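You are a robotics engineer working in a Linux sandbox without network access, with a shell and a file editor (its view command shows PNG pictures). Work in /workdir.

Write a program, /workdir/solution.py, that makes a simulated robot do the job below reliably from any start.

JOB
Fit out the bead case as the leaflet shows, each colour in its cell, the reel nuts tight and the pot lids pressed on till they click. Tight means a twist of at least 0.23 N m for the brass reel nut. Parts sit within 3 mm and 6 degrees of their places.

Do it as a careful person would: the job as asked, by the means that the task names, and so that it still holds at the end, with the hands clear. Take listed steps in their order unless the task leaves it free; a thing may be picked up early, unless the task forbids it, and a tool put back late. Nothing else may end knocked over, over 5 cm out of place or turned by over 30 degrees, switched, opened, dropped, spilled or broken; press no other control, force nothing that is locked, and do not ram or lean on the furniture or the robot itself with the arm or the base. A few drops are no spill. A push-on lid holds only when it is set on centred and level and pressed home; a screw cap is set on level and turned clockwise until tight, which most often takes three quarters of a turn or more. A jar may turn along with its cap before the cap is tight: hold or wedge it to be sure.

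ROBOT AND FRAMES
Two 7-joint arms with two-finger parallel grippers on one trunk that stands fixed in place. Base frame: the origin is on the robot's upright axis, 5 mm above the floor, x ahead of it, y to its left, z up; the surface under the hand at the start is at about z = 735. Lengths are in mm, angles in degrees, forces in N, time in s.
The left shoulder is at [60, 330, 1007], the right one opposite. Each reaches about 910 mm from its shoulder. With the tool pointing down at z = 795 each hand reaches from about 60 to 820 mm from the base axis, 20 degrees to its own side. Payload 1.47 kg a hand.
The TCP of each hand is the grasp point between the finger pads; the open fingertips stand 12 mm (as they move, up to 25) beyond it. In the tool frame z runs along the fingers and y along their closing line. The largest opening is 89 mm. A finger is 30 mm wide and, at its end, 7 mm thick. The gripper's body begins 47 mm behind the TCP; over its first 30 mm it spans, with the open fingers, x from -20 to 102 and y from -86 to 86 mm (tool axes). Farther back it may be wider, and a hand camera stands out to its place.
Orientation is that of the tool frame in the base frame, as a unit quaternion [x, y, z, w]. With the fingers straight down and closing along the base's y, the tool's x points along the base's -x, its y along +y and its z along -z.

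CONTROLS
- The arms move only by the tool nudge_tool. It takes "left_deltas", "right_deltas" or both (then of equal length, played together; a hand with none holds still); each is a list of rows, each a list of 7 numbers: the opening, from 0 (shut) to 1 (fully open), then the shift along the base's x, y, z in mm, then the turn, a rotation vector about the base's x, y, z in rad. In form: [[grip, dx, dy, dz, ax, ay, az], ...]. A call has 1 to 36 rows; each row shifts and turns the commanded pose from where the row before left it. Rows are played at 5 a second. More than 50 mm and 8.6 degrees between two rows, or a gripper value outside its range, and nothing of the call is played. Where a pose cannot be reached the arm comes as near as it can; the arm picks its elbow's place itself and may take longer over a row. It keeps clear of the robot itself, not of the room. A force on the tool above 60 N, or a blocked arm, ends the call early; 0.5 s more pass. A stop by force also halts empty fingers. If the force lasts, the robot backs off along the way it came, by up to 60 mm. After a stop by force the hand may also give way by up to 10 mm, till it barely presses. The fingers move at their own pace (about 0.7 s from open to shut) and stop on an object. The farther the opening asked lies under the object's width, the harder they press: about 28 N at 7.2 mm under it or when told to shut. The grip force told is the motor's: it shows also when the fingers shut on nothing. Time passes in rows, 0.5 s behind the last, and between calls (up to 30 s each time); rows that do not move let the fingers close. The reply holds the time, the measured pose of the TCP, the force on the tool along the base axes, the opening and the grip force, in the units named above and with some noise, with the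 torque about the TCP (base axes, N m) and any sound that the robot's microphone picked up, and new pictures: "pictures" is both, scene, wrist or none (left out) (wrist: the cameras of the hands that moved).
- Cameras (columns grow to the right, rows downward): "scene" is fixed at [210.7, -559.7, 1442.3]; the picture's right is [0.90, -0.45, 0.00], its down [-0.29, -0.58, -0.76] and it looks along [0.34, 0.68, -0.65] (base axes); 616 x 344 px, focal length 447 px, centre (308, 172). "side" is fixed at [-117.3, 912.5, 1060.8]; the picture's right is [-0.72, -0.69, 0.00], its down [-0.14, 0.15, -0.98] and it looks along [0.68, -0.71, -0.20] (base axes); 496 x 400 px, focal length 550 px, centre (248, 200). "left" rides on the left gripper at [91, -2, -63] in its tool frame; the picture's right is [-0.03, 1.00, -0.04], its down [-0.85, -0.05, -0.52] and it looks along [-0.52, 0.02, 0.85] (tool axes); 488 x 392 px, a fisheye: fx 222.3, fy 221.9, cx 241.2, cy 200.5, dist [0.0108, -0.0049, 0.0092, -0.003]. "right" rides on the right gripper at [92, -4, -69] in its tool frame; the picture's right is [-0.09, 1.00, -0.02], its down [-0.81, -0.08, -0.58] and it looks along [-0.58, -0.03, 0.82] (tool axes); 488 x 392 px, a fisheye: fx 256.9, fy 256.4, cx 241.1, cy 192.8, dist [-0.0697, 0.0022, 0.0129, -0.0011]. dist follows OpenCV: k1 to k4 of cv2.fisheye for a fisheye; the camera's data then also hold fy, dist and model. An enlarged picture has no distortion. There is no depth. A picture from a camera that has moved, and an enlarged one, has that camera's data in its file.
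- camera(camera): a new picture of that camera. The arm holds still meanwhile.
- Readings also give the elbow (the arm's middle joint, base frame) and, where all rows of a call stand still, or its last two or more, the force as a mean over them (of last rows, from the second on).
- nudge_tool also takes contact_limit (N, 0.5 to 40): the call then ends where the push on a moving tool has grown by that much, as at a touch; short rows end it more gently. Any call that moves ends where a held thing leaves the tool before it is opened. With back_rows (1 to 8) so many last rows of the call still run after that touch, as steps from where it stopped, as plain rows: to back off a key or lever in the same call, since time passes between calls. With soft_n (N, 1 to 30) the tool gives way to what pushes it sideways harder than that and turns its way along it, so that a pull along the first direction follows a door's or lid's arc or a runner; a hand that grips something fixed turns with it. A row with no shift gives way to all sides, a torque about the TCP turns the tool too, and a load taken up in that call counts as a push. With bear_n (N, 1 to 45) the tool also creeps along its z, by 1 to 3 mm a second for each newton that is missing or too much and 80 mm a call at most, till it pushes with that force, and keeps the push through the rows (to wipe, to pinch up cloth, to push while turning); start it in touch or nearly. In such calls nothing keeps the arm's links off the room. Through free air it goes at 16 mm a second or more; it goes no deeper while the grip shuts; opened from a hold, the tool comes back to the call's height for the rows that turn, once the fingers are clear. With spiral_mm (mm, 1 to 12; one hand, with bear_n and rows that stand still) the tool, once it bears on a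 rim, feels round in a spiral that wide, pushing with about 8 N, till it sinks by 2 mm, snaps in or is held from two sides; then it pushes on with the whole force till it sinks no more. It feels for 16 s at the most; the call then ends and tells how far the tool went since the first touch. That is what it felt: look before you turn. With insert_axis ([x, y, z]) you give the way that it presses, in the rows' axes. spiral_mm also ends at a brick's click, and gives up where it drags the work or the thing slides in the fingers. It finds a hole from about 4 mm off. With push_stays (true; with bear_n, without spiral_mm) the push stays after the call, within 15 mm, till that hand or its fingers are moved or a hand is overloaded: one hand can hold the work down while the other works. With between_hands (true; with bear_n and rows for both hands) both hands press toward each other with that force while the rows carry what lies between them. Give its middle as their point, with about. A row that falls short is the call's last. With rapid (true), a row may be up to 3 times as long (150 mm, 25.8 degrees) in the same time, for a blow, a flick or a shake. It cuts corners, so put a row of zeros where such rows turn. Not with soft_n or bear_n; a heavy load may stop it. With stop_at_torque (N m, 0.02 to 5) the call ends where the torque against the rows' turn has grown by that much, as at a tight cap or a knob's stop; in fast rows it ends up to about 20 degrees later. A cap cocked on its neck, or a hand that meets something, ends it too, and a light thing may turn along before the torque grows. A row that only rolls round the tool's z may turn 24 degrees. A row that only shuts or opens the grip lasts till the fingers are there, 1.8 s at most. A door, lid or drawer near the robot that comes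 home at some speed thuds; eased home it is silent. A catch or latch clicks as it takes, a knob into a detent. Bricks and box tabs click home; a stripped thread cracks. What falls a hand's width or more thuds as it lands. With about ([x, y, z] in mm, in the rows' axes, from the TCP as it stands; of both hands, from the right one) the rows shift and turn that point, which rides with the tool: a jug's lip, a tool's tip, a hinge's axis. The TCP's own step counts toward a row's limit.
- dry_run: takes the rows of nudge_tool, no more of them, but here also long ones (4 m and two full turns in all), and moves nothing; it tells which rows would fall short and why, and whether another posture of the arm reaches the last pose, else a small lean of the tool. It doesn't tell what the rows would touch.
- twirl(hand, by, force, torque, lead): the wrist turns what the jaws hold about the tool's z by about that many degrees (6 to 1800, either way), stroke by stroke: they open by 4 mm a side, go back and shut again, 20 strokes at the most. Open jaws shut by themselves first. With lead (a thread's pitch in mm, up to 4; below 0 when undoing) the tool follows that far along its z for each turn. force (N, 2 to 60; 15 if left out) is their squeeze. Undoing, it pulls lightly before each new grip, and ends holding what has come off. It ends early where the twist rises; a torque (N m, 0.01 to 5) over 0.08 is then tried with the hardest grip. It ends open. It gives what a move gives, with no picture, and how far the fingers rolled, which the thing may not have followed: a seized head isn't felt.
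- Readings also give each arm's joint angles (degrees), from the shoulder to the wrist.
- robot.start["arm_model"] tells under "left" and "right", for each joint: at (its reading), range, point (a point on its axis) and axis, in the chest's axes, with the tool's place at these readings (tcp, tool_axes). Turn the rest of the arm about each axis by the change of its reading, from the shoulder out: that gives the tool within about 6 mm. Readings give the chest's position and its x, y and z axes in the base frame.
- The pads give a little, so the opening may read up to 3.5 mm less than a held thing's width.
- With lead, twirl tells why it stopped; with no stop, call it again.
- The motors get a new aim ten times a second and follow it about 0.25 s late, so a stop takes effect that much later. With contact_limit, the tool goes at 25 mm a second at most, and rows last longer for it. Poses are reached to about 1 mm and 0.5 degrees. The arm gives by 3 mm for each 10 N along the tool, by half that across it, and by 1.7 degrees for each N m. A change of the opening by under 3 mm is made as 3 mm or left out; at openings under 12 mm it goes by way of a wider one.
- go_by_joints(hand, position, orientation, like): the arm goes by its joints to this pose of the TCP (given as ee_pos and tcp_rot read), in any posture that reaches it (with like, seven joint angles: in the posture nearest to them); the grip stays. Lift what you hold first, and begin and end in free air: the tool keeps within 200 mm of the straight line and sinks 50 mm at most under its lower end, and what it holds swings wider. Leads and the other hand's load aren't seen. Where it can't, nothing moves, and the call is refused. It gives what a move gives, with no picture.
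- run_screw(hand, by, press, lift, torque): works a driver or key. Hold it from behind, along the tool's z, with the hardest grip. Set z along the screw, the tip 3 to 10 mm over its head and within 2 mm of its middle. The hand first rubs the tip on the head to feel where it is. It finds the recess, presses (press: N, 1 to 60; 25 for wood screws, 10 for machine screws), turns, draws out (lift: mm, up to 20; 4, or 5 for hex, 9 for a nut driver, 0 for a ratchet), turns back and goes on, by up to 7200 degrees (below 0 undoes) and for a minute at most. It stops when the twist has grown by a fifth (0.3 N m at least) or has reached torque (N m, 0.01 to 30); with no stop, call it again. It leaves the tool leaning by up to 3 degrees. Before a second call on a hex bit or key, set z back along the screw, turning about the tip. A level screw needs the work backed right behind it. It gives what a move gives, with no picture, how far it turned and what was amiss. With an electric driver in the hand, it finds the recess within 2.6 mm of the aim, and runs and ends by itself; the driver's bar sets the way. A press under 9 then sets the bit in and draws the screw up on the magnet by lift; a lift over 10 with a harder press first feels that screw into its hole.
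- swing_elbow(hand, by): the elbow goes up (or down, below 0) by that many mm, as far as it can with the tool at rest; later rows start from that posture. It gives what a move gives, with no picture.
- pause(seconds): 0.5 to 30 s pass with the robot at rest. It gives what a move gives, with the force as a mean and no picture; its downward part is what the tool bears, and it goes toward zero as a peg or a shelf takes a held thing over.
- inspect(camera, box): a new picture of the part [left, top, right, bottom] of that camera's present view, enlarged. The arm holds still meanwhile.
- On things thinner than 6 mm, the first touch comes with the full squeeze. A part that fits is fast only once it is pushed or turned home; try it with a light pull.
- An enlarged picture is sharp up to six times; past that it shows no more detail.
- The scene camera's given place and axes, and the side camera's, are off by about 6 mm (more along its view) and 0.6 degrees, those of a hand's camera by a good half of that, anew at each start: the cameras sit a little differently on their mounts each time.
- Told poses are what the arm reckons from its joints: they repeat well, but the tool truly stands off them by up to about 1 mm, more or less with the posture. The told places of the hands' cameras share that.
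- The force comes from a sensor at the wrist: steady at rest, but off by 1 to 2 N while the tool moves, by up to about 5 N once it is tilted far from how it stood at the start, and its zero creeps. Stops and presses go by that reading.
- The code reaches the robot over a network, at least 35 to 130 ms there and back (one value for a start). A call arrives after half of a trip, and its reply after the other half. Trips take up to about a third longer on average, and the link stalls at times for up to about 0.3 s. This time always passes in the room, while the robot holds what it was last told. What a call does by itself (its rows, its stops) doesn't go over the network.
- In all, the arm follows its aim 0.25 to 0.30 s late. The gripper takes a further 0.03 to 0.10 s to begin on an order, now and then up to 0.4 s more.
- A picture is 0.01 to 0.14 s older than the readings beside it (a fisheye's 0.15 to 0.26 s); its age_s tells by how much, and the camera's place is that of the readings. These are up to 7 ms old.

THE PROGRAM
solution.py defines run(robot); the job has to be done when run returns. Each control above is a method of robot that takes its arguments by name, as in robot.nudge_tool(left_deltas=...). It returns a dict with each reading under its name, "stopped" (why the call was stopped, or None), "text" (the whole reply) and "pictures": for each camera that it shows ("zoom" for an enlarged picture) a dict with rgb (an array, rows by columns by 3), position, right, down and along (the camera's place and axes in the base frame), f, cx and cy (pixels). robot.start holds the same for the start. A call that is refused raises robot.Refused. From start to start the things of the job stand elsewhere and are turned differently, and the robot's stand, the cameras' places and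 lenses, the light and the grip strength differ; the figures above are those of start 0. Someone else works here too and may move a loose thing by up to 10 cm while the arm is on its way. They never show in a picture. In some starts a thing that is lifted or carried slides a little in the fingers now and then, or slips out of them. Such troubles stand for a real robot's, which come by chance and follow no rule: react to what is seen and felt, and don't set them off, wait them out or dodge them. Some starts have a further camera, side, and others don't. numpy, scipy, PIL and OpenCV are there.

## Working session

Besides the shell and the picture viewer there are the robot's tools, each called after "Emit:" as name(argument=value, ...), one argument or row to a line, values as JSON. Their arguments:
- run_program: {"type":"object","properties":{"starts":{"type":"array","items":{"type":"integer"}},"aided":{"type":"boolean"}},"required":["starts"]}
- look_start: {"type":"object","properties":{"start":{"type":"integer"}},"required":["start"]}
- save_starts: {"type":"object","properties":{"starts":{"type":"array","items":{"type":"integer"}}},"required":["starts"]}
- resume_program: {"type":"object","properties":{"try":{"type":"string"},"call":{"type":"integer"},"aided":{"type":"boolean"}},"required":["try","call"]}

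Start 0 reads:
time_s: 0.0
left_ee_pos: [503.7, 416.0, 1070.2]
left_tcp_rot: [0.002, 1.0, 0.0, 0.0]
left_ft_force: [0.0, 0.0, 0.0]
left_wrist_torque: [0.0, 0.0, 0.0]
left_opening: 88.8
left_grip_force: 0.0
left_joint angles: [89.4, -47.0, -68.2, 102.6, -43.2, 96.6, -156.6]
left_elbow: [106.8, 531.1, 1221.0]
right_ee_pos: [389.1, -45.5, 1074.7]
right_tcp_rot: [0.001, 1.0, 0.001, 0.0]
right_ft_force: [0.0, 0.0, 0.0]
right_wrist_torque: [0.0, 0.0, 0.0]
right_opening: 88.8
right_grip_force: 0.0
right_joint angles: [36.7, -8.6, 3.8, 108.6, 0.6, 80.0, -139.5]
right_elbow: [64.1, -321.8, 1305.2]
chest position: [0.2, -0.0, 1007.0]
chest axes: [[1.0, -0.0005, 0.0], [0.0005, 1.0, 0.0], [0.0, 0.0, 1.0]]
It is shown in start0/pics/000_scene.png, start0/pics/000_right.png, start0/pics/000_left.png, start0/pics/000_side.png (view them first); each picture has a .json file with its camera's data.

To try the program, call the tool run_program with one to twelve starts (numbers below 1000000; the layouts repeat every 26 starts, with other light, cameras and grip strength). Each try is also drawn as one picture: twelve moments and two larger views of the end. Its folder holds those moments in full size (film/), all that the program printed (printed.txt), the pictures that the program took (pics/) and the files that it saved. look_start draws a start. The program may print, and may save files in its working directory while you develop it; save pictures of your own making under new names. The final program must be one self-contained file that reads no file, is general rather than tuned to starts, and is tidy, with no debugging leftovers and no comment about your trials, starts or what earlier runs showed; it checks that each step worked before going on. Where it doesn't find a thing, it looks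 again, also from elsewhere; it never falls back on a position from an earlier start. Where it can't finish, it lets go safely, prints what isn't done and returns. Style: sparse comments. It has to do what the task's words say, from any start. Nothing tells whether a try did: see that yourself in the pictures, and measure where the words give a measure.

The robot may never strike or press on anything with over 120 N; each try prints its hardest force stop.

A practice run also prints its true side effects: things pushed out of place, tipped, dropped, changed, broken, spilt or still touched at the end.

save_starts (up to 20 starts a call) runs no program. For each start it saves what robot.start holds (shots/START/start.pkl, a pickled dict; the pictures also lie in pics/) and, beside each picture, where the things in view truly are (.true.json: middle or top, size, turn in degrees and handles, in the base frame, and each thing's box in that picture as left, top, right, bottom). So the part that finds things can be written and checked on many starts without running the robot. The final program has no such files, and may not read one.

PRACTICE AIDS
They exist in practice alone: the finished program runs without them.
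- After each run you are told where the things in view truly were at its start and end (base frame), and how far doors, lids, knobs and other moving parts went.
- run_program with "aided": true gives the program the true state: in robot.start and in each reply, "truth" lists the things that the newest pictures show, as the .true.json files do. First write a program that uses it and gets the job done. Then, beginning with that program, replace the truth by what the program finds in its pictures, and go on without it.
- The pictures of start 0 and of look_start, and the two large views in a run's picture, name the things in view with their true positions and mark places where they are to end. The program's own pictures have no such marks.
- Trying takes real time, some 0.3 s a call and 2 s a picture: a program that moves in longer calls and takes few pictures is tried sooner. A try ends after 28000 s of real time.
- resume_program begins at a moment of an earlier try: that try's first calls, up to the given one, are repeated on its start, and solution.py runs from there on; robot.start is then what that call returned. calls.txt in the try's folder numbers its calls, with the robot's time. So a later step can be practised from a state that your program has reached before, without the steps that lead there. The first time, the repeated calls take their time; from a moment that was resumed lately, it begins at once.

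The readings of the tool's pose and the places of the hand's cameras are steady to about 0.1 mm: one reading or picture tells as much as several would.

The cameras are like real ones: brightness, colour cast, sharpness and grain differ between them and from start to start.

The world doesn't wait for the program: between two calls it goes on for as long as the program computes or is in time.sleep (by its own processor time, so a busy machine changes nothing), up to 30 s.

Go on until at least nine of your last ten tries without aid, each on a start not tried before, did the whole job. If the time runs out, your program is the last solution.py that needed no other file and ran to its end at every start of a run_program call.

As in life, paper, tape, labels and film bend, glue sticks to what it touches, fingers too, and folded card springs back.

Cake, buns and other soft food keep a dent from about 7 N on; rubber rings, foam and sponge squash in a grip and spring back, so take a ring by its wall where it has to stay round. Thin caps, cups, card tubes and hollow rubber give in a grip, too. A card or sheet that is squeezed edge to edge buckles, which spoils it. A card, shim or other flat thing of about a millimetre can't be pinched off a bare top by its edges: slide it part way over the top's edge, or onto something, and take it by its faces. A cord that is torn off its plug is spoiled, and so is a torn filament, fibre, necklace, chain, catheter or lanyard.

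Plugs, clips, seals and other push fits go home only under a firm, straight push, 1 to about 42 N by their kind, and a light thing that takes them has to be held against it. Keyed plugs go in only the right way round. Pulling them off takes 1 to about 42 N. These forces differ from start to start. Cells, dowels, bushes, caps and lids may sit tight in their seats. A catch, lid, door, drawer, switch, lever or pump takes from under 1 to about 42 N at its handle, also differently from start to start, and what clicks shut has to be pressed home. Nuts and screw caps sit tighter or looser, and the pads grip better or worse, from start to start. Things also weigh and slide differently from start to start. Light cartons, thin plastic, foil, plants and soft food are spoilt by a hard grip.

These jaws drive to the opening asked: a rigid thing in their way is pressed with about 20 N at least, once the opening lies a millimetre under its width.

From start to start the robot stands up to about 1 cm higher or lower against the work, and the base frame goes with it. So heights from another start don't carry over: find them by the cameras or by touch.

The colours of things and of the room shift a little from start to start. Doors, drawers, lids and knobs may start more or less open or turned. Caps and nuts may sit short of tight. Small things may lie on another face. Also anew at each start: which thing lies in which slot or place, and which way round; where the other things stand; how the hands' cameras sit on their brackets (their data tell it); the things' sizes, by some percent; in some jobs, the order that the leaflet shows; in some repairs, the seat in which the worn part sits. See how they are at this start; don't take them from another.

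```bash
cd /workdir; ls -laR . | head -50; for f in start0/pics/*.json; do echo $f; cat $f; echo; done; nproc; free -g
```

```text
.:
total 16
drwxr-xr-x  4 agent agent 4096 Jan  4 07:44 .
drwxr-xr-x 22 root  root  4096 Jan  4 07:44 ..
drwxr-xr-x  2 agent agent 4096 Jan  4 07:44 pics
drwxr-xr-x  3 agent agent 4096 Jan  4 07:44 start0

./pics:
total 8
drwxr-xr-x 2 agent agent 4096 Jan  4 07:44 .
drwxr-xr-x 4 agent agent 4096 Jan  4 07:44 ..

./start0:
total 12
drwxr-xr-x 3 agent agent 4096 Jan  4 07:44 .
drwxr-xr-x 4 agent agent 4096 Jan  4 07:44 ..
drwxr-xr-x 2 agent agent 4096 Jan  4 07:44 pics

./start0/pics:
total 1232
drwxr-xr-x 2 agent agent   4096 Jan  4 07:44 .
drwxr-xr-x 3 agent agent   4096 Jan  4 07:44 ..
-rw-r--r-- 1 agent agent    272 Jan  1  1970 000_left.json
-rw-r--r-- 1 agent agent 292685 Jan  1  1970 000_left.png
-rw-r--r-- 1 agent agent    272 Jan  1  1970 000_right.json
-rw-r--r-- 1 agent agent 306387 Jan  1  1970 000_right.png
-rw-r--r-- 1 agent agent    195 Jan  1  1970 000_scene.json
-rw-r--r-- 1 agent agent 318856 Jan  1  1970 000_scene.png
-rw-r--r-- 1 agent agent    197 Jan  1  1970 000_side.json
-rw-r--r-- 1 agent agent 311938 Jan  1  1970 000_side.png
start0/pics/000_left.json
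{"position": [411.6, 414.3, 1134.6], "right": [0.0338, 0.9987, 0.0375], "down": [0.8503, -0.0485, 0.5241], "along": [0.5252, 0.0142, -0.8508], "f": 222.3, "cx": 241.2, "cy": 200.5, "fy": 221.9, "dist": [0.0108, -0.0049, 0.0092, -0.003], "model": "fisheye", "age_s": 0.203}
start0/pics/000_right.json
{"position": [295.8, -49.0, 1143.6], "right": [0.088, 0.9958, 0.0258], "down": [0.8122, -0.0867, 0.577], "along": [0.5768, -0.0298, -0.8164], "f": 256.9, "cx": 241.1, "cy": 192.8, "fy": 256.4, "dist": [-0.0697, 0.0022, 0.0129, -0.0011], "model": "fisheye", "age_s": 0.175}
start0/pics/000_scene.json
{"position": [210.7, -559.7, 1442.3], "right": [0.8953, -0.4454, 0.0], "down": [-0.2904, -0.5838, -0.7582], "along": [0.3377, 0.6788, -0.652], "f": 447.1, "cx": 308.0, "cy": 172.0, "age_s": 0.03}
start0/pics/000_side.json
{"position": [-117.3, 912.5, 1060.8], "right": [-0.7235, -0.6903, 0.0], "down": [-0.1406, 0.1474, -0.979], "along": [0.6758, -0.7084, -0.2037], "f": 549.5, "cx": 248.0, "cy": 200.0, "age_s": 0.015}
2
               total        used        free      shared  buff/cache   available
Mem:               3           0           3           0           0           3
Swap:              0           0           0
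```

View /workdir/start0/pics/000_scene.png

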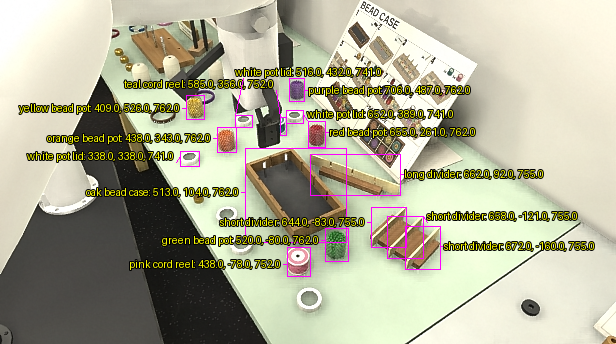

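View /workdir/start0/pics/000_right.png

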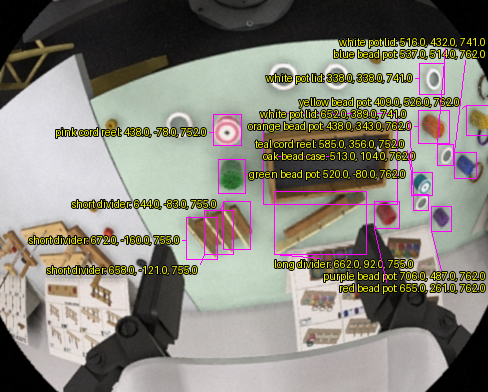

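View /workdir/start0/pics/000_left.png

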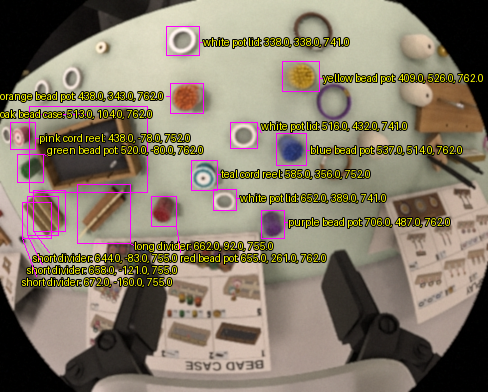

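View /workdir/start0/pics/000_side.png

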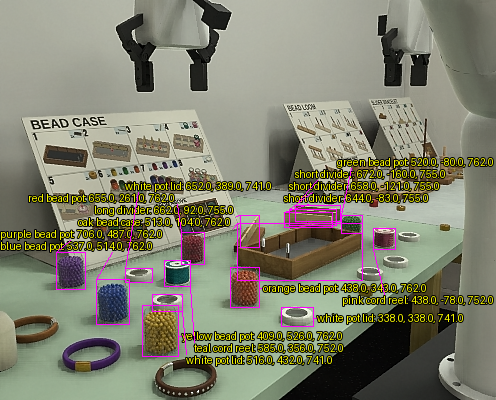

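Emit:
save_starts(
  starts=[0,1,2,3,4,5,6,7,8,9,10,11],
)

```text
shots/0: start.pkl, pics/000_scene.true.json, pics/000_right.true.json, pics/000_left.true.json, pics/000_side.true.json
shots/1: start.pkl, pics/000_scene.true.json, pics/000_right.true.json, pics/000_left.true.json, pics/000_side.true.json
shots/2: start.pkl, pics/000_scene.true.json, pics/000_right.true.json, pics/000_left.true.json, pics/000_side.true.json
shots/3: start.pkl, pics/000_scene.true.json, pics/000_right.true.json, pics/000_left.true.json, pics/000_side.true.json
shots/4: start.pkl, pics/000_scene.true.json, pics/000_right.true.json, pics/000_left.true.json, pics/000_side.true.json
shots/5: start.pkl, pics/000_scene.true.json, pics/000_right.true.json, pics/000_left.true.json, pics/000_side.true.json
shots/6: start.pkl, pics/000_scene.true.json, pics/000_right.true.json, pics/000_left.true.json, pics/000_side.true.json
shots/7: start.pkl, pics/000_scene.true.json, pics/000_right.true.json, pics/000_left.true.json, pics/000_side.true.json
shots/8: start.pkl, pics/000_scene.true.json, pics/000_right.true.json, pics/000_left.true.json, pics/000_side.true.json
shots/9: start.pkl, pics/000_scene.true.json, pics/000_right.true.json, pics/000_left.true.json, pics/000_side.true.json
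shots/10: start.pkl, pics/000_scene.true.json, pics/000_right.true.json, pics/000_left.true.json, pics/000_side.true.json
shots/11: start.pkl, pics/000_scene.true.json, pics/000_right.true.json, pics/000_left.true.json, pics/000_side.true.json
```

```bash
cd /workdir; ls -la shots/0 shots/0/pics; cat shots/0/pics/000_scene.true.json | python3 -c "
import json,sys
d=json.load(sys.stdin)
print(type(d))
for x in (d if isinstance(d,list) else d.items()): print(x)
"; python3 -c "
import pickle
s=pickle.load(open('shots/0/start.pkl','rb'))
for k,v in s.items():
    if k!='pictures': print(k,':',v)
print(s['pictures']['left'].keys())
"
```

```text
shots/0:
total 2344
drwxr-xr-x  3 agent agent    4096 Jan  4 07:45 .
drwxr-xr-x 14 agent agent    4096 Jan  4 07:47 ..
drwxr-xr-x  2 agent agent    4096 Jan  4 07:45 pics
-rw-r--r--  1 agent agent 2383915 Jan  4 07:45 start.pkl

shots/0/pics:
total 1184
drwxr-xr-x 2 agent agent   4096 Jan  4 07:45 .
drwxr-xr-x 3 agent agent   4096 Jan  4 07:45 ..
-rw-r--r-- 1 agent agent    272 Jan  1  1970 000_left.json
-rw-r--r-- 1 agent agent 269854 Jan  1  1970 000_left.png
-rw-r--r-- 1 agent agent   2772 Jan  1  1970 000_left.true.json
-rw-r--r-- 1 agent agent    272 Jan  1  1970 000_right.json
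-rw-r--r-- 1 agent agent 287587 Jan  1  1970 000_right.png
-rw-r--r-- 1 agent agent   2787 Jan  1  1970 000_right.true.json
-rw-r--r-- 1 agent agent    195 Jan  1  1970 000_scene.json
-rw-r--r-- 1 agent agent 308503 Jan  1  1970 000_scene.png
-rw-r--r-- 1 agent agent   2758 Jan  1  1970 000_scene.true.json
-rw-r--r-- 1 agent agent    197 Jan  1  1970 000_side.json
-rw-r--r-- 1 agent agent 298075 Jan  1  1970 000_side.png
-rw-r--r-- 1 agent agent   2786 Jan  1  1970 000_side.true.json
<class 'dict'>
('time_s', 0.0)
('things', [{'name': 'oak bead case', 'centre': [513.0, 104.0, 762.0], 'size': [240.0, 127.0, 54.0], 'yaw': 93.0, 'tilt': 0, 'foot_top_z': [735.0, 789.0], 'box': [245, 148, 346, 242]}, {'name': 'long divider', 'centre': [662.0, 92.0, 755.0], 'size': [229.0, 4.0, 29.0], 'yaw': -56.0, 'tilt': 0, 'foot_top_z': [740.0, 770.0], 'box': [310, 154, 400, 195]}, {'name': 'short divider', 'centre': [644.0, -83.0, 755.0], 'size': [116.0, 4.0, 29.0], 'yaw': -160.0, 'tilt': 0, 'foot_top_z': [740.0, 770.0], 'box': [371, 207, 406, 247]}, {'name': 'short divider', 'centre': [658.0, -121.0, 755.0], 'size': [116.0, 4.0, 29.0], 'yaw': -160.0, 'tilt': 0, 'foot_top_z': [740.0, 770.0], 'box': [387, 216, 423, 258]}, {'name': 'short divider', 'centre': [672.0, -160.0, 755.0], 'size': [116.0, 4.0, 29.0], 'yaw': -160.0, 'tilt': 0, 'foot_top_z': [740.0, 770.0], 'box': [405, 226, 440, 269]}, {'name': 'orange bead pot', 'centre': [438.0, 343.0, 762.0], 'size': [44.0, 44.0, 53.0], 'yaw': -26.0, 'tilt': 0, 'foot_top_z': [735.0, 788.0], 'box': [217, 127, 236, 152]}, {'name': 'green bead pot', 'centre': [520.0, -80.0, 762.0], 'size': [44.0, 44.0, 53.0], 'yaw': 6.0, 'tilt': 0, 'foot_top_z': [735.0, 788.0], 'box': [325, 228, 348, 261]}, {'name': 'yellow bead pot', 'centre': [409.0, 526.0, 762.0],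 'size': [44.0, 44.0, 53.0], 'yaw': 175.0, 'tilt': 0, 'foot_top_z': [735.0, 788.0], 'box': [186, 95, 204, 119]}, {'name': 'blue bead pot', 'centre': [537.0, 514.0, 762.0], 'size': [44.0, 44.0, 53.0], 'yaw': -178.0, 'tilt': 0, 'foot_top_z': [735.0, 788.0]}, {'name': 'purple bead pot', 'centre': [706.0, 487.0, 762.0], 'size': [44.0, 44.0, 53.0], 'yaw': -169.0, 'tilt': 0, 'foot_top_z': [735.0, 788.0], 'box': [289, 78, 304, 101]}, {'name': 'red bead pot', 'centre': [655.0, 261.0, 762.0], 'size': [44.0, 44.0, 53.0], 'yaw': -27.0, 'tilt': 0, 'foot_top_z': [735.0, 788.0], 'box': [308, 121, 325, 147]}, {'name': 'pink cord reel', 'centre': [438.0, -78.0, 752.0], 'size': [44.0, 44.0, 33.0], 'yaw': 13.0, 'tilt': 0, 'foot_top_z': [735.0, 769.0], 'box': [287, 247, 310, 276]}, {'name': 'teal cord reel', 'centre': [585.0, 356.0, 752.0], 'size': [44.0, 44.0, 33.0], 'yaw': -131.0, 'tilt': 0, 'foot_top_z': [735.0, 769.0], 'box': [280, 117, 286, 135]}, {'name': 'white pot lid', 'centre': [652.0, 389.0, 741.0], 'size': [46.0, 46.0, 11.0], 'yaw': 96.0, 'tilt': 0, 'foot_top_z': [735.0, 746.0], 'box': [286, 110, 303, 123]}, {'name': 'white pot lid', 'centre': [338.0, 338.0, 741.0], 'size': [46.0, 46.0, 11.0], 'yaw': -37.0, 'tilt': 0, 'foot_top_z': [735.0, 746.0], 'box': [180, 151, 199, 166]}, {'name': 'white pot lid', 'centre': [516.0, 432.0, 741.0], 'size': [46.0, 46.0, 11.0], 'yaw': 85.0, 'tilt': 0, 'foot_top_z': [735.0, 746.0], 'box': [235, 115, 252, 127]}])
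stopped : None
text : time_s: 0.0
left_ee_pos: [503.7, 416.0, 1070.2]
left_tcp_rot: [0.002, 1.0, 0.0, 0.0]
left_ft_force: [0.0, 0.0, 0.0]
left_wrist_torque: [0.0, 0.0, 0.0]
left_opening: 88.8
left_grip_force: 0.0
left_joint angles: [89.4, -47.0, -68.2, 102.6, -43.2, 96.6, -156.6]
left_elbow: [106.8, 531.1, 1221.0]
right_ee_pos: [389.1, -45.5, 1074.7]
right_tcp_rot: [0.001, 1.0, 0.001, 0.0]
right_ft_force: [0.0, 0.0, 0.0]
right_wrist_torque: [0.0, 0.0, 0.0]
right_opening: 88.8
right_grip_force: 0.0
right_joint angles: [36.7, -8.6, 3.8, 108.6, 0.6, 80.0, -139.5]
right_elbow: [64.1, -321.8, 1305.2]
chest position: [0.2, -0.0, 1007.0]
chest axes: [[1.0, -0.0005, 0.0], [0.0005, 1.0, 0.0], [0.0, 0.0, 1.0]]
time_s : 0.0
left_ee_pos : [503.7, 416.0, 1070.2]
left_tcp_rot : [0.002, 1.0, 0.0, 0.0]
left_ft_force : [0.0, 0.0, 0.0]
left_wrist_torque : [0.0, 0.0, 0.0]
left_opening : 88.8
left_grip_force : 0.0
left_joint angles : [89.4, -47.0, -68.2, 102.6, -43.2, 96.6, -156.6]
left_elbow : [106.8, 531.1, 1221.0]
right_ee_pos : [389.1, -45.5, 1074.7]
right_tcp_rot : [0.001, 1.0, 0.001, 0.0]
right_ft_force : [0.0, 0.0, 0.0]
right_wrist_torque : [0.0, 0.0, 0.0]
right_opening : 88.8
right_grip_force : 0.0
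right_joint angles : [36.7, -8.6, 3.8, 108.6, 0.6, 80.0, -139.5]
right_elbow : [64.1, -321.8, 1305.2]
chest position : [0.2, -0.0, 1007.0]
chest axes : [[1.0, -0.0005, 0.0], [0.0005, 1.0, 0.0], [0.0, 0.0, 1.0]]
arm_model : {'left': {'at': [89.43, -46.99, -68.23, 102.61, -43.16, 96.64, -156.56], 'range': [[-175.0, 175.0], [-116.0, 118.0], [-175.0, 175.0], [-3.0, 181.0], [-175.0, 175.0], [-95.0, 178.0], [-175.0, 175.0]], 'point': [[60.0, 330.0, 0.0], [60.0, 330.0, 0.0], [57.9, 544.2, 199.9], [106.8, 531.4, 214.1], [433.7, 446.4, 310.0], [433.7, 446.4, 310.0], [503.4, 416.1, 213.0]], 'axis': [[0.0, 0.0, -1.0], [1.0, 0.0099, 0.0], [0.0072, -0.7312, -0.6821], [0.3647, 0.6371, -0.679], [-0.9102, 0.3976, -0.1158], [0.4002, 0.9164, 0.0005], [-0.0004, -0.0004, 1.0]], 'slides': [False, False, False, False, False, False, False], 'tcp': [503.5, 416.1, 63.2], 'tool_axes': [[-1.0, 0.0027, -0.0004], [0.0027, 1.0, 0.0004], [0.0004, 0.0004, -1.0]]}, 'right': {'at': [36.69, -8.6, 3.8, 108.59, 0.62, 79.96, -139.54], 'range': [[-175.0, 175.0], [-116.0, 118.0], [-175.0, 175.0], [-3.0, 181.0], [-175.0, 175.0], [-95.0, 178.0], [-175.0, 175.0]], 'point': [[60.0, -330.0, 0.0], [60.0, -330.0, 0.0], [24.9, -356.2, 289.7], [64.3, -322.4, 297.5], [331.1, -94.7, 314.3], [331.1, -94.7, 314.3], [389.0, -45.4, 217.4]], 'axis': [[0.0, 0.0, 1.0], [-0.5975, 0.8019, 0.0], [-0.1199, -0.0893, 0.9888], [-0.6488, 0.7609, -0.0099], [0.7505, 0.6376, -0.1738], [-0.6474, 0.7622, 0.0008], [-0.0002, 0.0009, -1.0]], 'slides': [False, False, False, False, False, False, False], 'tcp': [389.0, -45.3, 67.6], 'tool_axes': [[-1.0, 0.0021, 0.0002], [0.0021, 1.0, 0.0009], [-0.0002, 0.0009, -1.0]]}}
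dict_keys(['position', 'right', 'down', 'along', 'f', 'cx', 'cy', 'fy', 'dist', 'model', 'age_s', 'rgb'])
```

```bash
cd /workdir; mkdir -p tmp; cat > tmp/mont.py <<'E'
import sys,cv2,numpy as np
def mont(files,out,cols=2,scale=1.0):
    ims=[cv2.imread(f) for f in files]
    ims=[cv2.resize(i,None,fx=scale,fy=scale,interpolation=cv2.INTER_CUBIC if scale>1 else cv2.INTER_AREA) for i in ims]
    h=max(i.shape[0] for i in ims); w=max(i.shape[1] for i in ims)
    rows=(len(ims)+cols-1)//cols
    M=np.zeros((rows*h,cols*w,3),np.uint8)
    for k,i in enumerate(ims):
        M[k//cols*h:k//cols*h+i.shape[0],k%cols*w:k%cols*w+i.shape[1]]=i
    cv2.imwrite(out,M)
if __name__=='__main__':
    mont(sys.argv[4:],sys.argv[1],int(sys.argv[2]),float(sys.argv[3]))
E
python3 tmp/mont.py tmp/a.png 1 2.5 shots/0/pics/000_scene.png
python3 tmp/mont.py tmp/b.png 3 1 shots/{1,2,3,4,5,6,7,8,9}/pics/000_scene.png
python3 - <<'E'
import json,pickle,glob
for s in range(12):
    T={}
    for c in ['scene','left','right','side']:
        try: d=json.load(open(f'shots/{s}/pics/000_{c}.true.json'))
        except: continue
        for t in d['things']: T[(t['name'],tuple(t['centre']))]=t
    st=pickle.load(open(f'shots/{s}/start.pkl','rb'))
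    print(s,list(st['pictures']),st['left_ee_pos'],st['right_ee_pos'],st['pictures']['scene']['position'])
    if s<4:
      for k,t in sorted(T.items()): print('   ',t['name'],t['centre'],t['size'],t['yaw'],t['tilt'],t['foot_top_z'],{a:b for a,b in t.items() if a not in('name','centre','size','yaw','tilt','foot_top_z','box')})
E
```

```text
0 ['scene', 'right', 'left', 'side'] [503.7, 416.0, 1070.2] [389.1, -45.5, 1074.7] [ 210.7 -559.7 1442.3]
    blue bead pot [537.0, 514.0, 762.0] [44.0, 44.0, 53.0] -178.0 0 [735.0, 788.0] {}
    green bead pot [520.0, -80.0, 762.0] [44.0, 44.0, 53.0] 6.0 0 [735.0, 788.0] {}
    long divider [662.0, 92.0, 755.0] [229.0, 4.0, 29.0] -56.0 0 [740.0, 770.0] {}
    oak bead case [513.0, 104.0, 762.0] [240.0, 127.0, 54.0] 93.0 0 [735.0, 789.0] {}
    orange bead pot [438.0, 343.0, 762.0] [44.0, 44.0, 53.0] -26.0 0 [735.0, 788.0] {}
    pink cord reel [438.0, -78.0, 752.0] [44.0, 44.0, 33.0] 13.0 0 [735.0, 769.0] {}
    purple bead pot [706.0, 487.0, 762.0] [44.0, 44.0, 53.0] -169.0 0 [735.0, 788.0] {}
    red bead pot [655.0, 261.0, 762.0] [44.0, 44.0, 53.0] -27.0 0 [735.0, 788.0] {}
    short divider [644.0, -83.0, 755.0] [116.0, 4.0, 29.0] -160.0 0 [740.0, 770.0] {}
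    short divider [658.0, -121.0, 755.0] [116.0, 4.0, 29.0] -160.0 0 [740.0, 770.0] {}
    short divider [672.0, -160.0, 755.0] [116.0, 4.0, 29.0] -160.0 0 [740.0, 770.0] {}
    teal cord reel [585.0, 356.0, 752.0] [44.0, 44.0, 33.0] -131.0 0 [735.0, 769.0] {}
    white pot lid [338.0, 338.0, 741.0] [46.0, 46.0, 11.0] -37.0 0 [735.0, 746.0] {}
    white pot lid [516.0, 432.0, 741.0] [46.0, 46.0, 11.0] 85.0 0 [735.0, 746.0] {}
    white pot lid [652.0, 389.0, 741.0] [46.0, 46.0, 11.0] 96.0 0 [735.0, 746.0] {}
    yellow bead pot [409.0, 526.0, 762.0] [44.0, 44.0, 53.0] 175.0 0 [735.0, 788.0] {}
1 ['scene', 'right', 'left', 'side'] [403.0, 227.6, 1043.1] [424.4, -184.9, 1063.5] [ 695.7 -508.1 1607.5]
    blue bead pot [351.0, 475.0, 769.0] [43.0, 43.0, 51.0] -70.0 0 [743.0, 794.0] {}
    green bead pot [664.0, -264.0, 769.0] [43.0, 43.0, 51.0] -49.0 0 [743.0, 794.0] {}
    long divider [720.0, 82.0, 757.0] [222.0, 4.0, 28.0] -83.0 0 [743.0, 772.0] {}
    oak bead case [568.0, 140.0, 769.0] [233.0, 123.0, 52.0] -61.0 0 [743.0, 795.0] {}
    orange bead pot [567.0, 393.0, 769.0] [43.0, 43.0, 51.0] -130.0 0 [743.0, 794.0] {}
    pink cord reel [405.0, 152.0, 759.0] [43.0, 43.0, 32.0] -152.0 0 [743.0, 775.0] {}
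    purple bead pot [496.0, 275.0, 769.0] [43.0, 43.0, 51.0] 77.0 0 [743.0, 794.0] {}
    red bead pot [416.0, 241.0, 769.0] [43.0, 43.0, 51.0] 94.0 0 [743.0, 794.0] {}
    short divider [753.0, -89.0, 762.0] [113.0, 4.0, 28.0] -151.0 0 [748.0, 776.0] {}
    short divider [772.0, -123.0, 762.0] [113.0, 4.0, 28.0] -151.0 0 [748.0, 776.0] {}
    short divider [791.0, -158.0, 762.0] [113.0, 4.0, 28.0] -151.0 0 [748.0, 776.0] {}
    teal cord reel [653.0, 496.0, 759.0] [43.0, 43.0, 32.0] 158.0 0 [743.0, 775.0] {}
    white pot lid [408.0, 334.0, 748.0] [44.0, 44.0, 10.0] 121.0 0 [743.0, 754.0] {}
    white pot lid [478.0, 473.0, 748.0] [44.0, 44.0, 10.0] -66.0 0 [743.0, 754.0] {}
    white pot lid [682.0, 302.0, 748.0] [44.0, 44.0, 10.0] -133.0 0 [743.0, 754.0] {}
    yellow bead pot [529.0, -189.0, 769.0] [43.0, 43.0, 51.0] 21.0 0 [743.0, 794.0] {}
2 ['scene', 'right', 'left', 'side'] [434.4, 159.9, 1026.6] [454.0, -222.7, 1075.2] [ 953.2 -404.4 1510. ]
    blue bead pot [607.0, 337.0, 774.0] [47.0, 47.0, 56.0] -2.0 0 [746.0, 802.0] {}
    green bead pot [371.0, 72.0, 774.0] [47.0, 47.0, 56.0] 50.0 0 [746.0, 802.0] {}
    long divider [635.0, 82.0, 767.0] [243.0, 4.0, 31.0] -79.0 0 [752.0, 783.0] {}
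    oak bead case [508.0, 30.0, 775.0] [254.0, 134.0, 57.0] -81.0 0 [747.0, 803.0] {}
    orange bead pot [528.0, 272.0, 774.0] [47.0, 47.0, 56.0] -51.0 0 [746.0, 802.0] {}
    pink cord reel [737.0, -79.0, 764.0] [47.0, 47.0, 35.0] -53.0 0 [746.0, 782.0] {}
    purple bead pot [300.0, 424.0, 774.0] [47.0, 47.0, 56.0] 121.0 0 [746.0, 802.0] {}
    red bead pot [727.0, 68.0, 774.0] [47.0, 47.0, 56.0] 100.0 0 [746.0, 802.0] {}
    short divider [649.0, -141.0, 767.0] [123.0, 4.0, 31.0] -163.0 0 [752.0, 783.0] {}
    short divider [662.0, -183.0, 767.0] [123.0, 4.0, 31.0] -163.0 0 [752.0, 783.0] {}
    short divider [674.0, -224.0, 767.0] [123.0, 4.0, 31.0] -163.0 0 [752.0, 783.0] {}
    teal cord reel [416.0, 241.0, 764.0] [47.0, 47.0, 35.0] -50.0 0 [746.0, 782.0] {}
    white pot lid [337.0, 241.0, 752.0] [49.0, 49.0, 11.0] -99.0 0 [747.0, 758.0] {}
    white pot lid [430.0, 422.0, 752.0] [49.0, 49.0, 11.0] 121.0 0 [747.0, 758.0] {}
    white pot lid [726.0, 351.0, 752.0] [49.0, 49.0, 11.0] 77.0 0 [747.0, 758.0] {}
    yellow bead pot [435.0, 323.0, 774.0] [47.0, 47.0, 56.0] -56.0 0 [746.0, 802.0] {}
3 ['scene', 'right', 'left', 'side'] [462.5, 9.8, 1081.9] [290.6, -262.5, 1006.2] [ 420.8  673.5 1404.3]
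    blue bead pot [709.0, 60.0, 760.0] [45.0, 45.0, 54.0] -139.0 0 [733.0, 787.0] {}
    green bead pot [733.0, -26.0, 760.0] [45.0, 45.0, 54.0] 135.0 0 [733.0, 787.0] {}
    long divider [666.0, -218.0, 748.0] [237.0, 4.0, 30.0] -105.0 0 [733.0, 763.0] {}
    oak bead case [527.0, -192.0, 760.0] [248.0, 131.0, 55.0] -118.0 0 [733.0, 788.0] {}
    orange bead pot [632.0, 94.0, 760.0] [45.0, 45.0, 54.0] 57.0 0 [733.0, 787.0] {}
    pink cord reel [489.0, 6.0, 750.0] [45.0, 45.0, 34.0] -77.0 0 [733.0, 767.0] {}
    purple bead pot [702.0, 192.0, 760.0] [45.0, 45.0, 54.0] 3.0 0 [733.0, 787.0] {}
    red bead pot [382.0, -454.0, 760.0] [45.0, 45.0, 54.0] -133.0 0 [733.0, 787.0] {}
    short divider [572.0, -471.0, 753.0] [120.0, 4.0, 30.0] 157.0 0 [738.0, 768.0] {}
    short divider [588.0, -432.0, 753.0] [120.0, 4.0, 30.0] 157.0 0 [738.0, 768.0] {}
    short divider [605.0, -393.0, 753.0] [120.0, 4.0, 30.0] 157.0 0 [738.0, 768.0] {}
    teal cord reel [500.0, 106.0, 750.0] [45.0, 45.0, 34.0] 41.0 0 [733.0, 767.0] {}
    white pot lid [367.0, -157.0, 738.0] [47.0, 47.0, 11.0] 86.0 0 [733.0, 744.0] {}
    white pot lid [431.0, 247.0, 738.0] [47.0, 47.0, 11.0] 34.0 0 [733.0, 744.0] {}
    white pot lid [595.0, 195.0, 738.0] [47.0, 47.0, 11.0] -126.0 0 [733.0, 744.0] {}
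    yellow bead pot [528.0, -549.0, 760.0] [45.0, 45.0, 54.0] -104.0 0 [733.0, 787.0] {}
4 ['scene', 'right', 'left', 'side'] [493.7, -30.1, 996.7] [460.3, -446.2, 985.7] [ 195.8  666.8 1452. ]
5 ['scene', 'right', 'left', 'side'] [452.9, 94.9, 999.3] [390.8, -247.6, 1046.1] [ 834.8 -633.9 1606.7]
6 ['scene', 'right', 'left', 'side'] [426.9, 178.3, 1075.1] [403.0, -227.0, 1075.3] [ 330.8  684.2 1408.4]
7 ['scene', 'right', 'left', 'side'] [424.1, 185.6, 1004.9] [416.0, -202.9, 1077.3] [ 191.8 -686.3 1331.3]
8 ['scene', 'right', 'left', 'side'] [452.8, 98.3, 1008.5] [406.0, -222.5, 1063.9] [ 343.9  960.1 1777.6]
9 ['scene', 'right', 'left', 'side'] [378.3, 267.6, 1070.3] [450.3, -106.2, 998.1] [ 850.4  556.1 1605.9]
10 ['scene', 'right', 'left', 'side'] [433.8, 311.6, 1023.7] [452.5, -96.0, 1050.9] [ 169.5  988.8 1813. ]
11 ['scene', 'right', 'left', 'side'] [412.4, 210.7, 1023.1] [446.8, -121.4, 1051.1] [1041.7 -726.5 1772.7]
```

View /workdir/tmp/a.png

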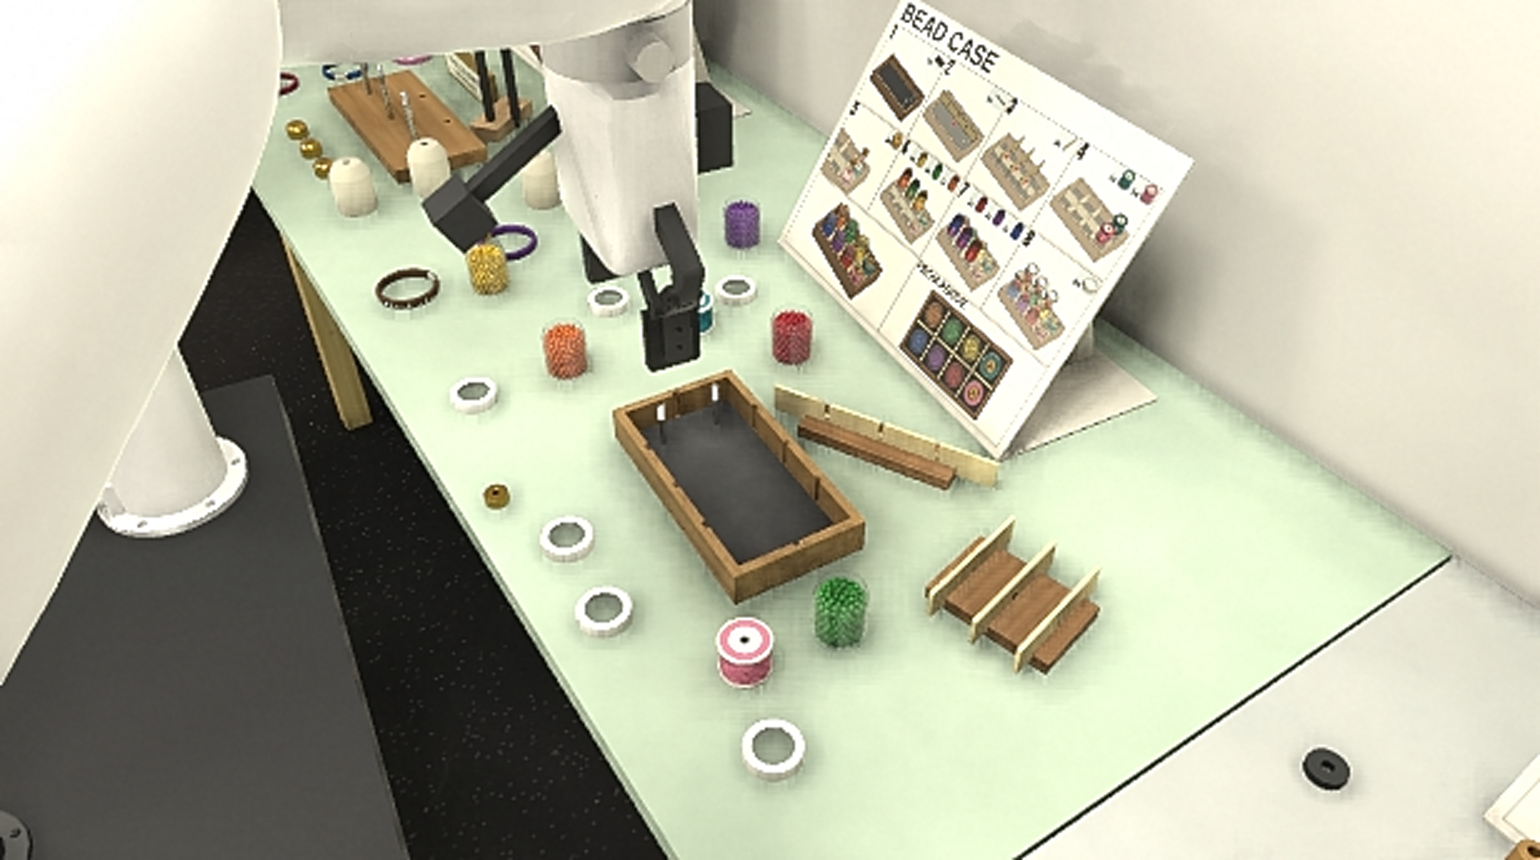

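View /workdir/tmp/b.png

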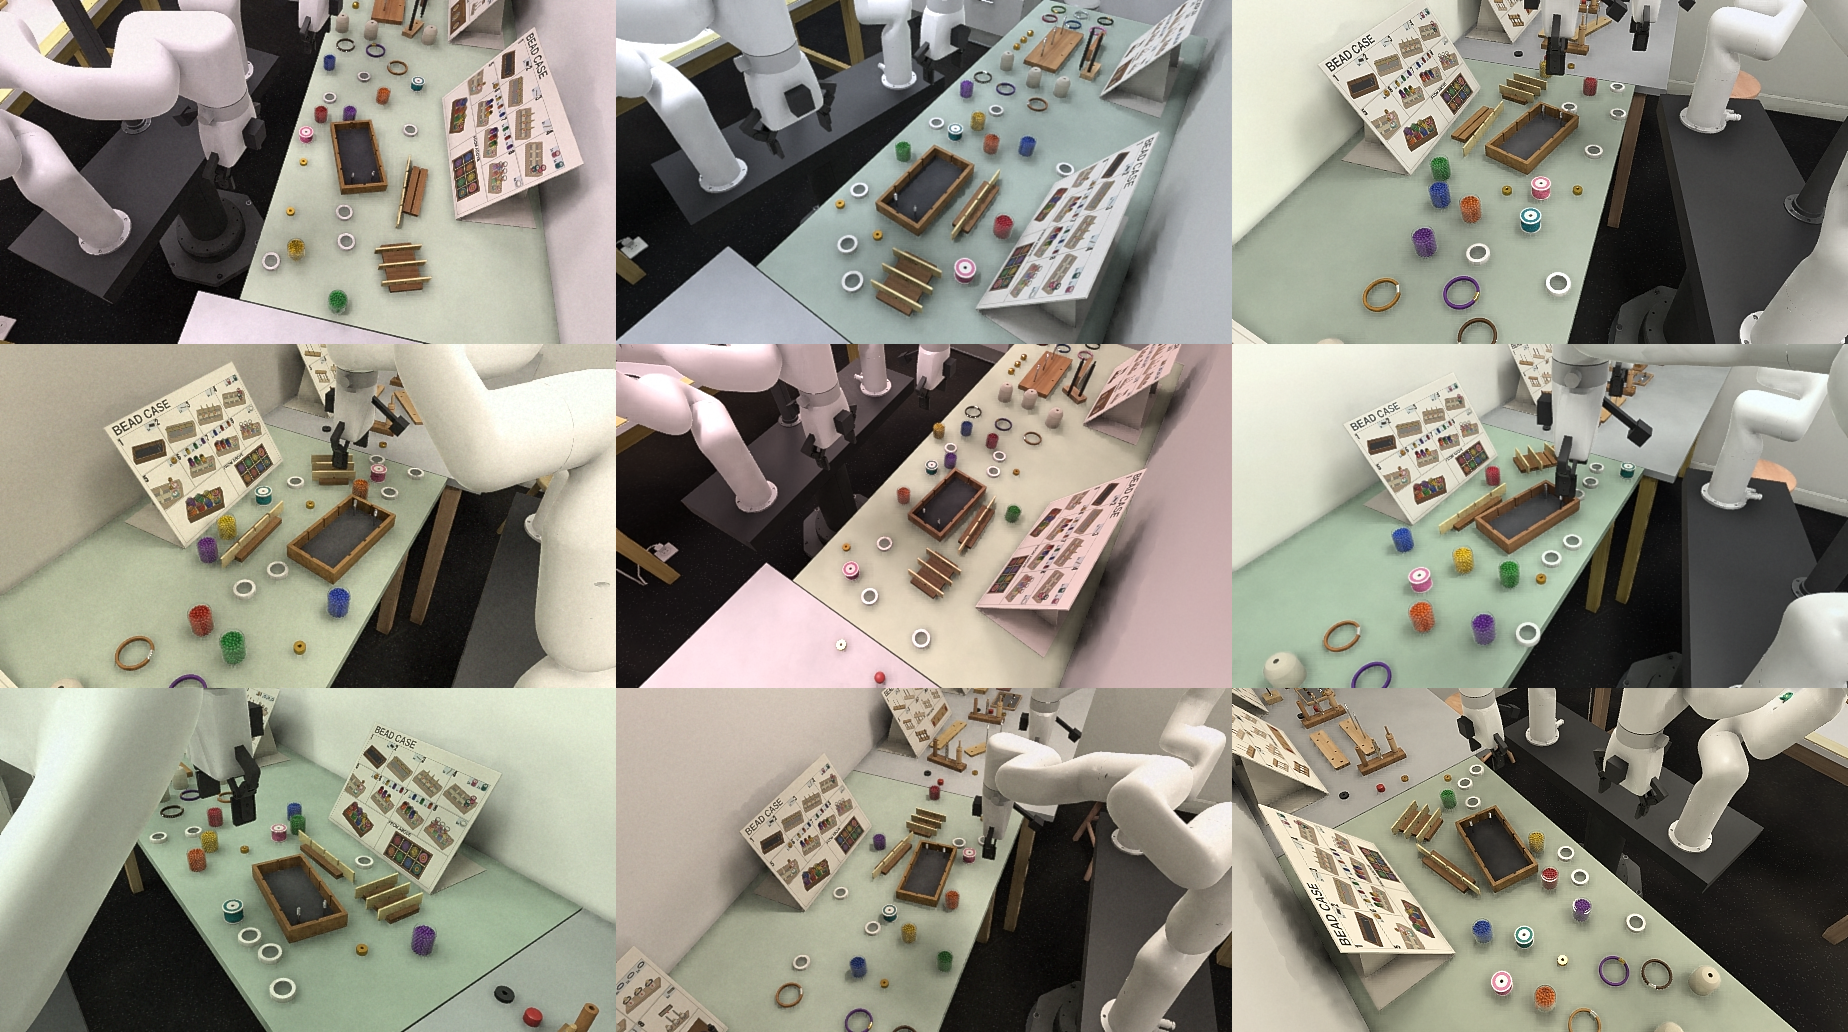

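```bash
cd /workdir; cat > solution.py <<'E'
import time
def run(robot):
    print(robot.start.get('truth'))
    for cam,box in [('scene',[305,0,485,185]),('side',[0,105,230,275]),('side',[20,115,120,200]),('side',[110,105,210,190]),('side',[0,170,110,260]),('side',[100,160,220,250]),
       ('scene',[240,145,350,245]),('scene',[305,148,405,200]),('scene',[365,200,445,275]),('scene',[185,185,255,260]),('scene',[280,225,355,280]),('side',[225,210,365,295]),('side',[90,240,210,360])]:
        t=time.time()
        r=robot.inspect(camera=cam,box=box)
        p=r['pictures']['zoom']
        print({k:(v if k!='rgb' else v.shape) for k,v in p.items()}, r.get('time_s'),time.time()-t)
    print(r['text']); print(r.keys())
E
```

```text
(no output)
```

Emit:
run_program(
  starts=[0],
  aided=true,
)

```text
start 0: the program ran to its end; ended at 1 s after 13 calls; force stops 0; side effects: none; picture: runs/002_start0/film.png
truly, at the start (base frame, mm): oak bead case middle [513.0, 104.0, 762.0], turned 93.0 degrees; long divider middle [662.0, 92.0, 755.0], turned -56.0 degrees; short divider middle [644.0, -83.0, 755.0], turned -160.0 degrees; short divider middle [658.0, -121.0, 755.0], turned -160.0 degrees; short divider middle [672.0, -160.0, 755.0], turned -160.0 degrees; orange bead pot middle [438.0, 343.0, 762.0], turned -26.0 degrees; green bead pot middle [520.0, -80.0, 762.0], turned 6.0 degrees; yellow bead pot middle [409.0, 526.0, 762.0], turned 175.0 degrees; blue bead pot middle [537.0, 514.0, 762.0], turned -178.0 degrees; purple bead pot middle [706.0, 487.0, 762.0], turned -169.0 degrees; red bead pot middle [655.0, 261.0, 762.0], turned -27.0 degrees; pink cord reel middle [438.0, -78.0, 752.0], turned 13.0 degrees; teal cord reel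 middle [585.0, 356.0, 752.0], turned -131.0 degrees; white pot lid middle [652.0, 389.0, 741.0], turned 96.0 degrees; white pot lid middle [338.0, 338.0, 741.0], turned -37.0 degrees; white pot lid middle [516.0, 432.0, 741.0], turned 85.0 degrees
truly, at the end (base frame, mm): oak bead case middle [513.0, 104.0, 762.0], turned 93.0 degrees; long divider middle [662.0, 92.0, 755.0], turned -56.0 degrees; short divider middle [644.0, -83.0, 755.0], turned -160.0 degrees; short divider middle [658.0, -121.0, 755.0], turned -160.0 degrees; short divider middle [672.0, -160.0, 755.0], turned -160.0 degrees; orange bead pot middle [438.0, 343.0, 762.0], turned -26.0 degrees; green bead pot middle [520.0, -80.0, 762.0], turned 6.0 degrees; yellow bead pot middle [409.0, 526.0, 762.0], turned 175.0 degrees; blue bead pot middle [537.0, 514.0, 762.0], turned -178.0 degrees; purple bead pot middle [706.0, 487.0, 762.0], turned -169.0 degrees; red bead pot middle [655.0, 261.0, 762.0], turned -27.0 degrees; pink cord reel middle [438.0, -78.0, 752.0], turned 13.0 degrees; teal cord reel middle [585.0, 356.0, 752.0], turned -131.0 degrees; white pot lid middle [652.0, 389.0, 741.0], turned 96.0 degrees; white pot lid middle [338.0, 338.0, 741.0], turned -37.0 degrees; white pot lid middle [516.0, 432.0, 741.0], turned 85.0 degrees
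 'f': 2442.2, 'cx': 1102.2, 'cy': 133.3, 'age_s': 0.016, 'rgb': (400, 496, 3)} None 0.2126617431640625
{'position': array([-117.3,  912.5, 1060.8]), 'right': array([-0.7235, -0.6903,  0.    ]), 'down': array([-0.1406,  0.1474, -0.979 ]), 'along': array([ 0.6758, -0.7084, -0.2037]), 'f': 2271.2, 'cx': 611.7, 'cy': 179.3, 'age_s': 0.04, 'rgb': (400, 496, 3)} None 0.2241520881652832
{'position': array([ 210.7, -559.7, 1442.3]), 'right': array([ 0.8953, -0.4454,  0.    ]), 'down': array([-0.2904, -0.5838, -0.7582]), 'along': array([ 0.3377,  0.6788, -0.652 ]), 'f': 1537.9, 'cx': 352.7, 'cy': 92.9, 'age_s': 0.023, 'rgb': (344, 616, 3)} None 0.2571141719818115
{'position': array([ 210.7, -559.7, 1442.3]), 'right': array([ 0.8953, -0.4454,  0.    ]), 'down': array([-0.2904, -0.5838, -0.7582]), 'along': array([ 0.3377,  0.6788, -0.652 ]), 'f': 2753.9, 'cx': 18.5, 'cy': 159.7, 'age_s': 0.033, 'rgb': (344, 616, 3)} None 0.24399352073669434
{'position': array([ 210.7, -559.7, 1442.3]), 'right': array([ 0.8953, -0.4454,  0.    ]), 'down': array([-0.2904, -0.5838, -0.7582]), 'along': array([ 0.3377,  0.6788, -0.652 ]), 'f': 2050.5, 'cx': -136.9, 'cy': -128.4, 'age_s': 0.02, 'rgb': (344, 616, 3)} None 0.2371814250946045
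{'position': array([ 210.7, -559.7, 1442.3]), 'right': array([ 0.8953, -0.4454,  0.    ]), 'down': array([-0.2904, -0.5838, -0.7582]), 'along': array([ 0.3377,  0.6788, -0.652 ]), 'f': 2050.5, 'cx': 711.6, 'cy': -59.6, 'age_s': 0.031, 'rgb': (344, 616, 3)} None 0.24497199058532715
{'position': array([ 210.7, -559.7, 1442.3]), 'right': array([ 0.8953, -0.4454,  0.    ]), 'down': array([-0.2904, -0.5838, -0.7582]), 'along': array([ 0.3377,  0.6788, -0.652 ]), 'f': 2796.2, 'cx': 248.6, 'cy': -331.5, 'age_s': 0.031, 'rgb': (344, 616, 3)} None 0.2633950710296631
{'position': array([-117.3,  912.5, 1060.8]), 'right': array([-0.7235, -0.6903,  0.    ]), 'down': array([-0.1406,  0.1474, -0.979 ]), 'along': array([ 0.6758, -0.7084, -0.2037]), 'f': 1946.8, 'cx': 81.5, 'cy': 14.0, 'age_s': 0.026, 'rgb': (400, 496, 3)} None 0.25367116928100586
{'position': array([-117.3,  912.5, 1060.8]), 'right': array([-0.7235, -0.6903,  0.    ]), 'down': array([-0.1406,  0.1474, -0.979 ]), 'along': array([ 0.6758, -0.7084, -0.2037]), 'f': 1831.7, 'cx': 574.7, 'cy': -133.3, 'age_s': 0.036, 'rgb': (400, 496, 3)} None 0.28104281425476074
3.33 times; it has an f, cx and cy of its own
dict_keys(['stopped', 'text', '3.33 times; it has an f, cx and cy of its own', 'truth', 'pictures'])
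```

```bash
cd /workdir; ls -R runs/002_start0 | head -60; cd runs/002_start0/pics; python3 ../../../tmp/mont.py ../../../tmp/a.png 3 1.2 $(ls *zoom*.png | head -6);  python3 ../../../tmp/mont.py ../../../tmp/b.png 3 1.0 $(ls *zoom*.png | tail -7)
```

```text
runs/002_start0:
calls.txt
film
film.png
pics
printed.txt
solution.py

runs/002_start0/film:
00_0s.png
01_0s.png
02_0s.png
03_0s.png
04_0s.png
05_0s.png
06_1s.png
07_1s.png
08_1s.png
09_1s.png
10_1s.png
11_1s.png

runs/002_start0/pics:
000_left.json
000_left.png
000_right.json
000_right.png
000_scene.json
000_scene.png
000_side.json
000_side.png
001_zoom.json
001_zoom.png
002_zoom.json
002_zoom.png
003_zoom.json
003_zoom.png
004_zoom.json
004_zoom.png
005_zoom.json
005_zoom.png
006_zoom.json
006_zoom.png
007_zoom.json
007_zoom.png
008_zoom.json
008_zoom.png
009_zoom.json
009_zoom.png
010_zoom.json
010_zoom.png
011_zoom.json
011_zoom.png
012_zoom.json
012_zoom.png
013_zoom.json
013_zoom.png
```

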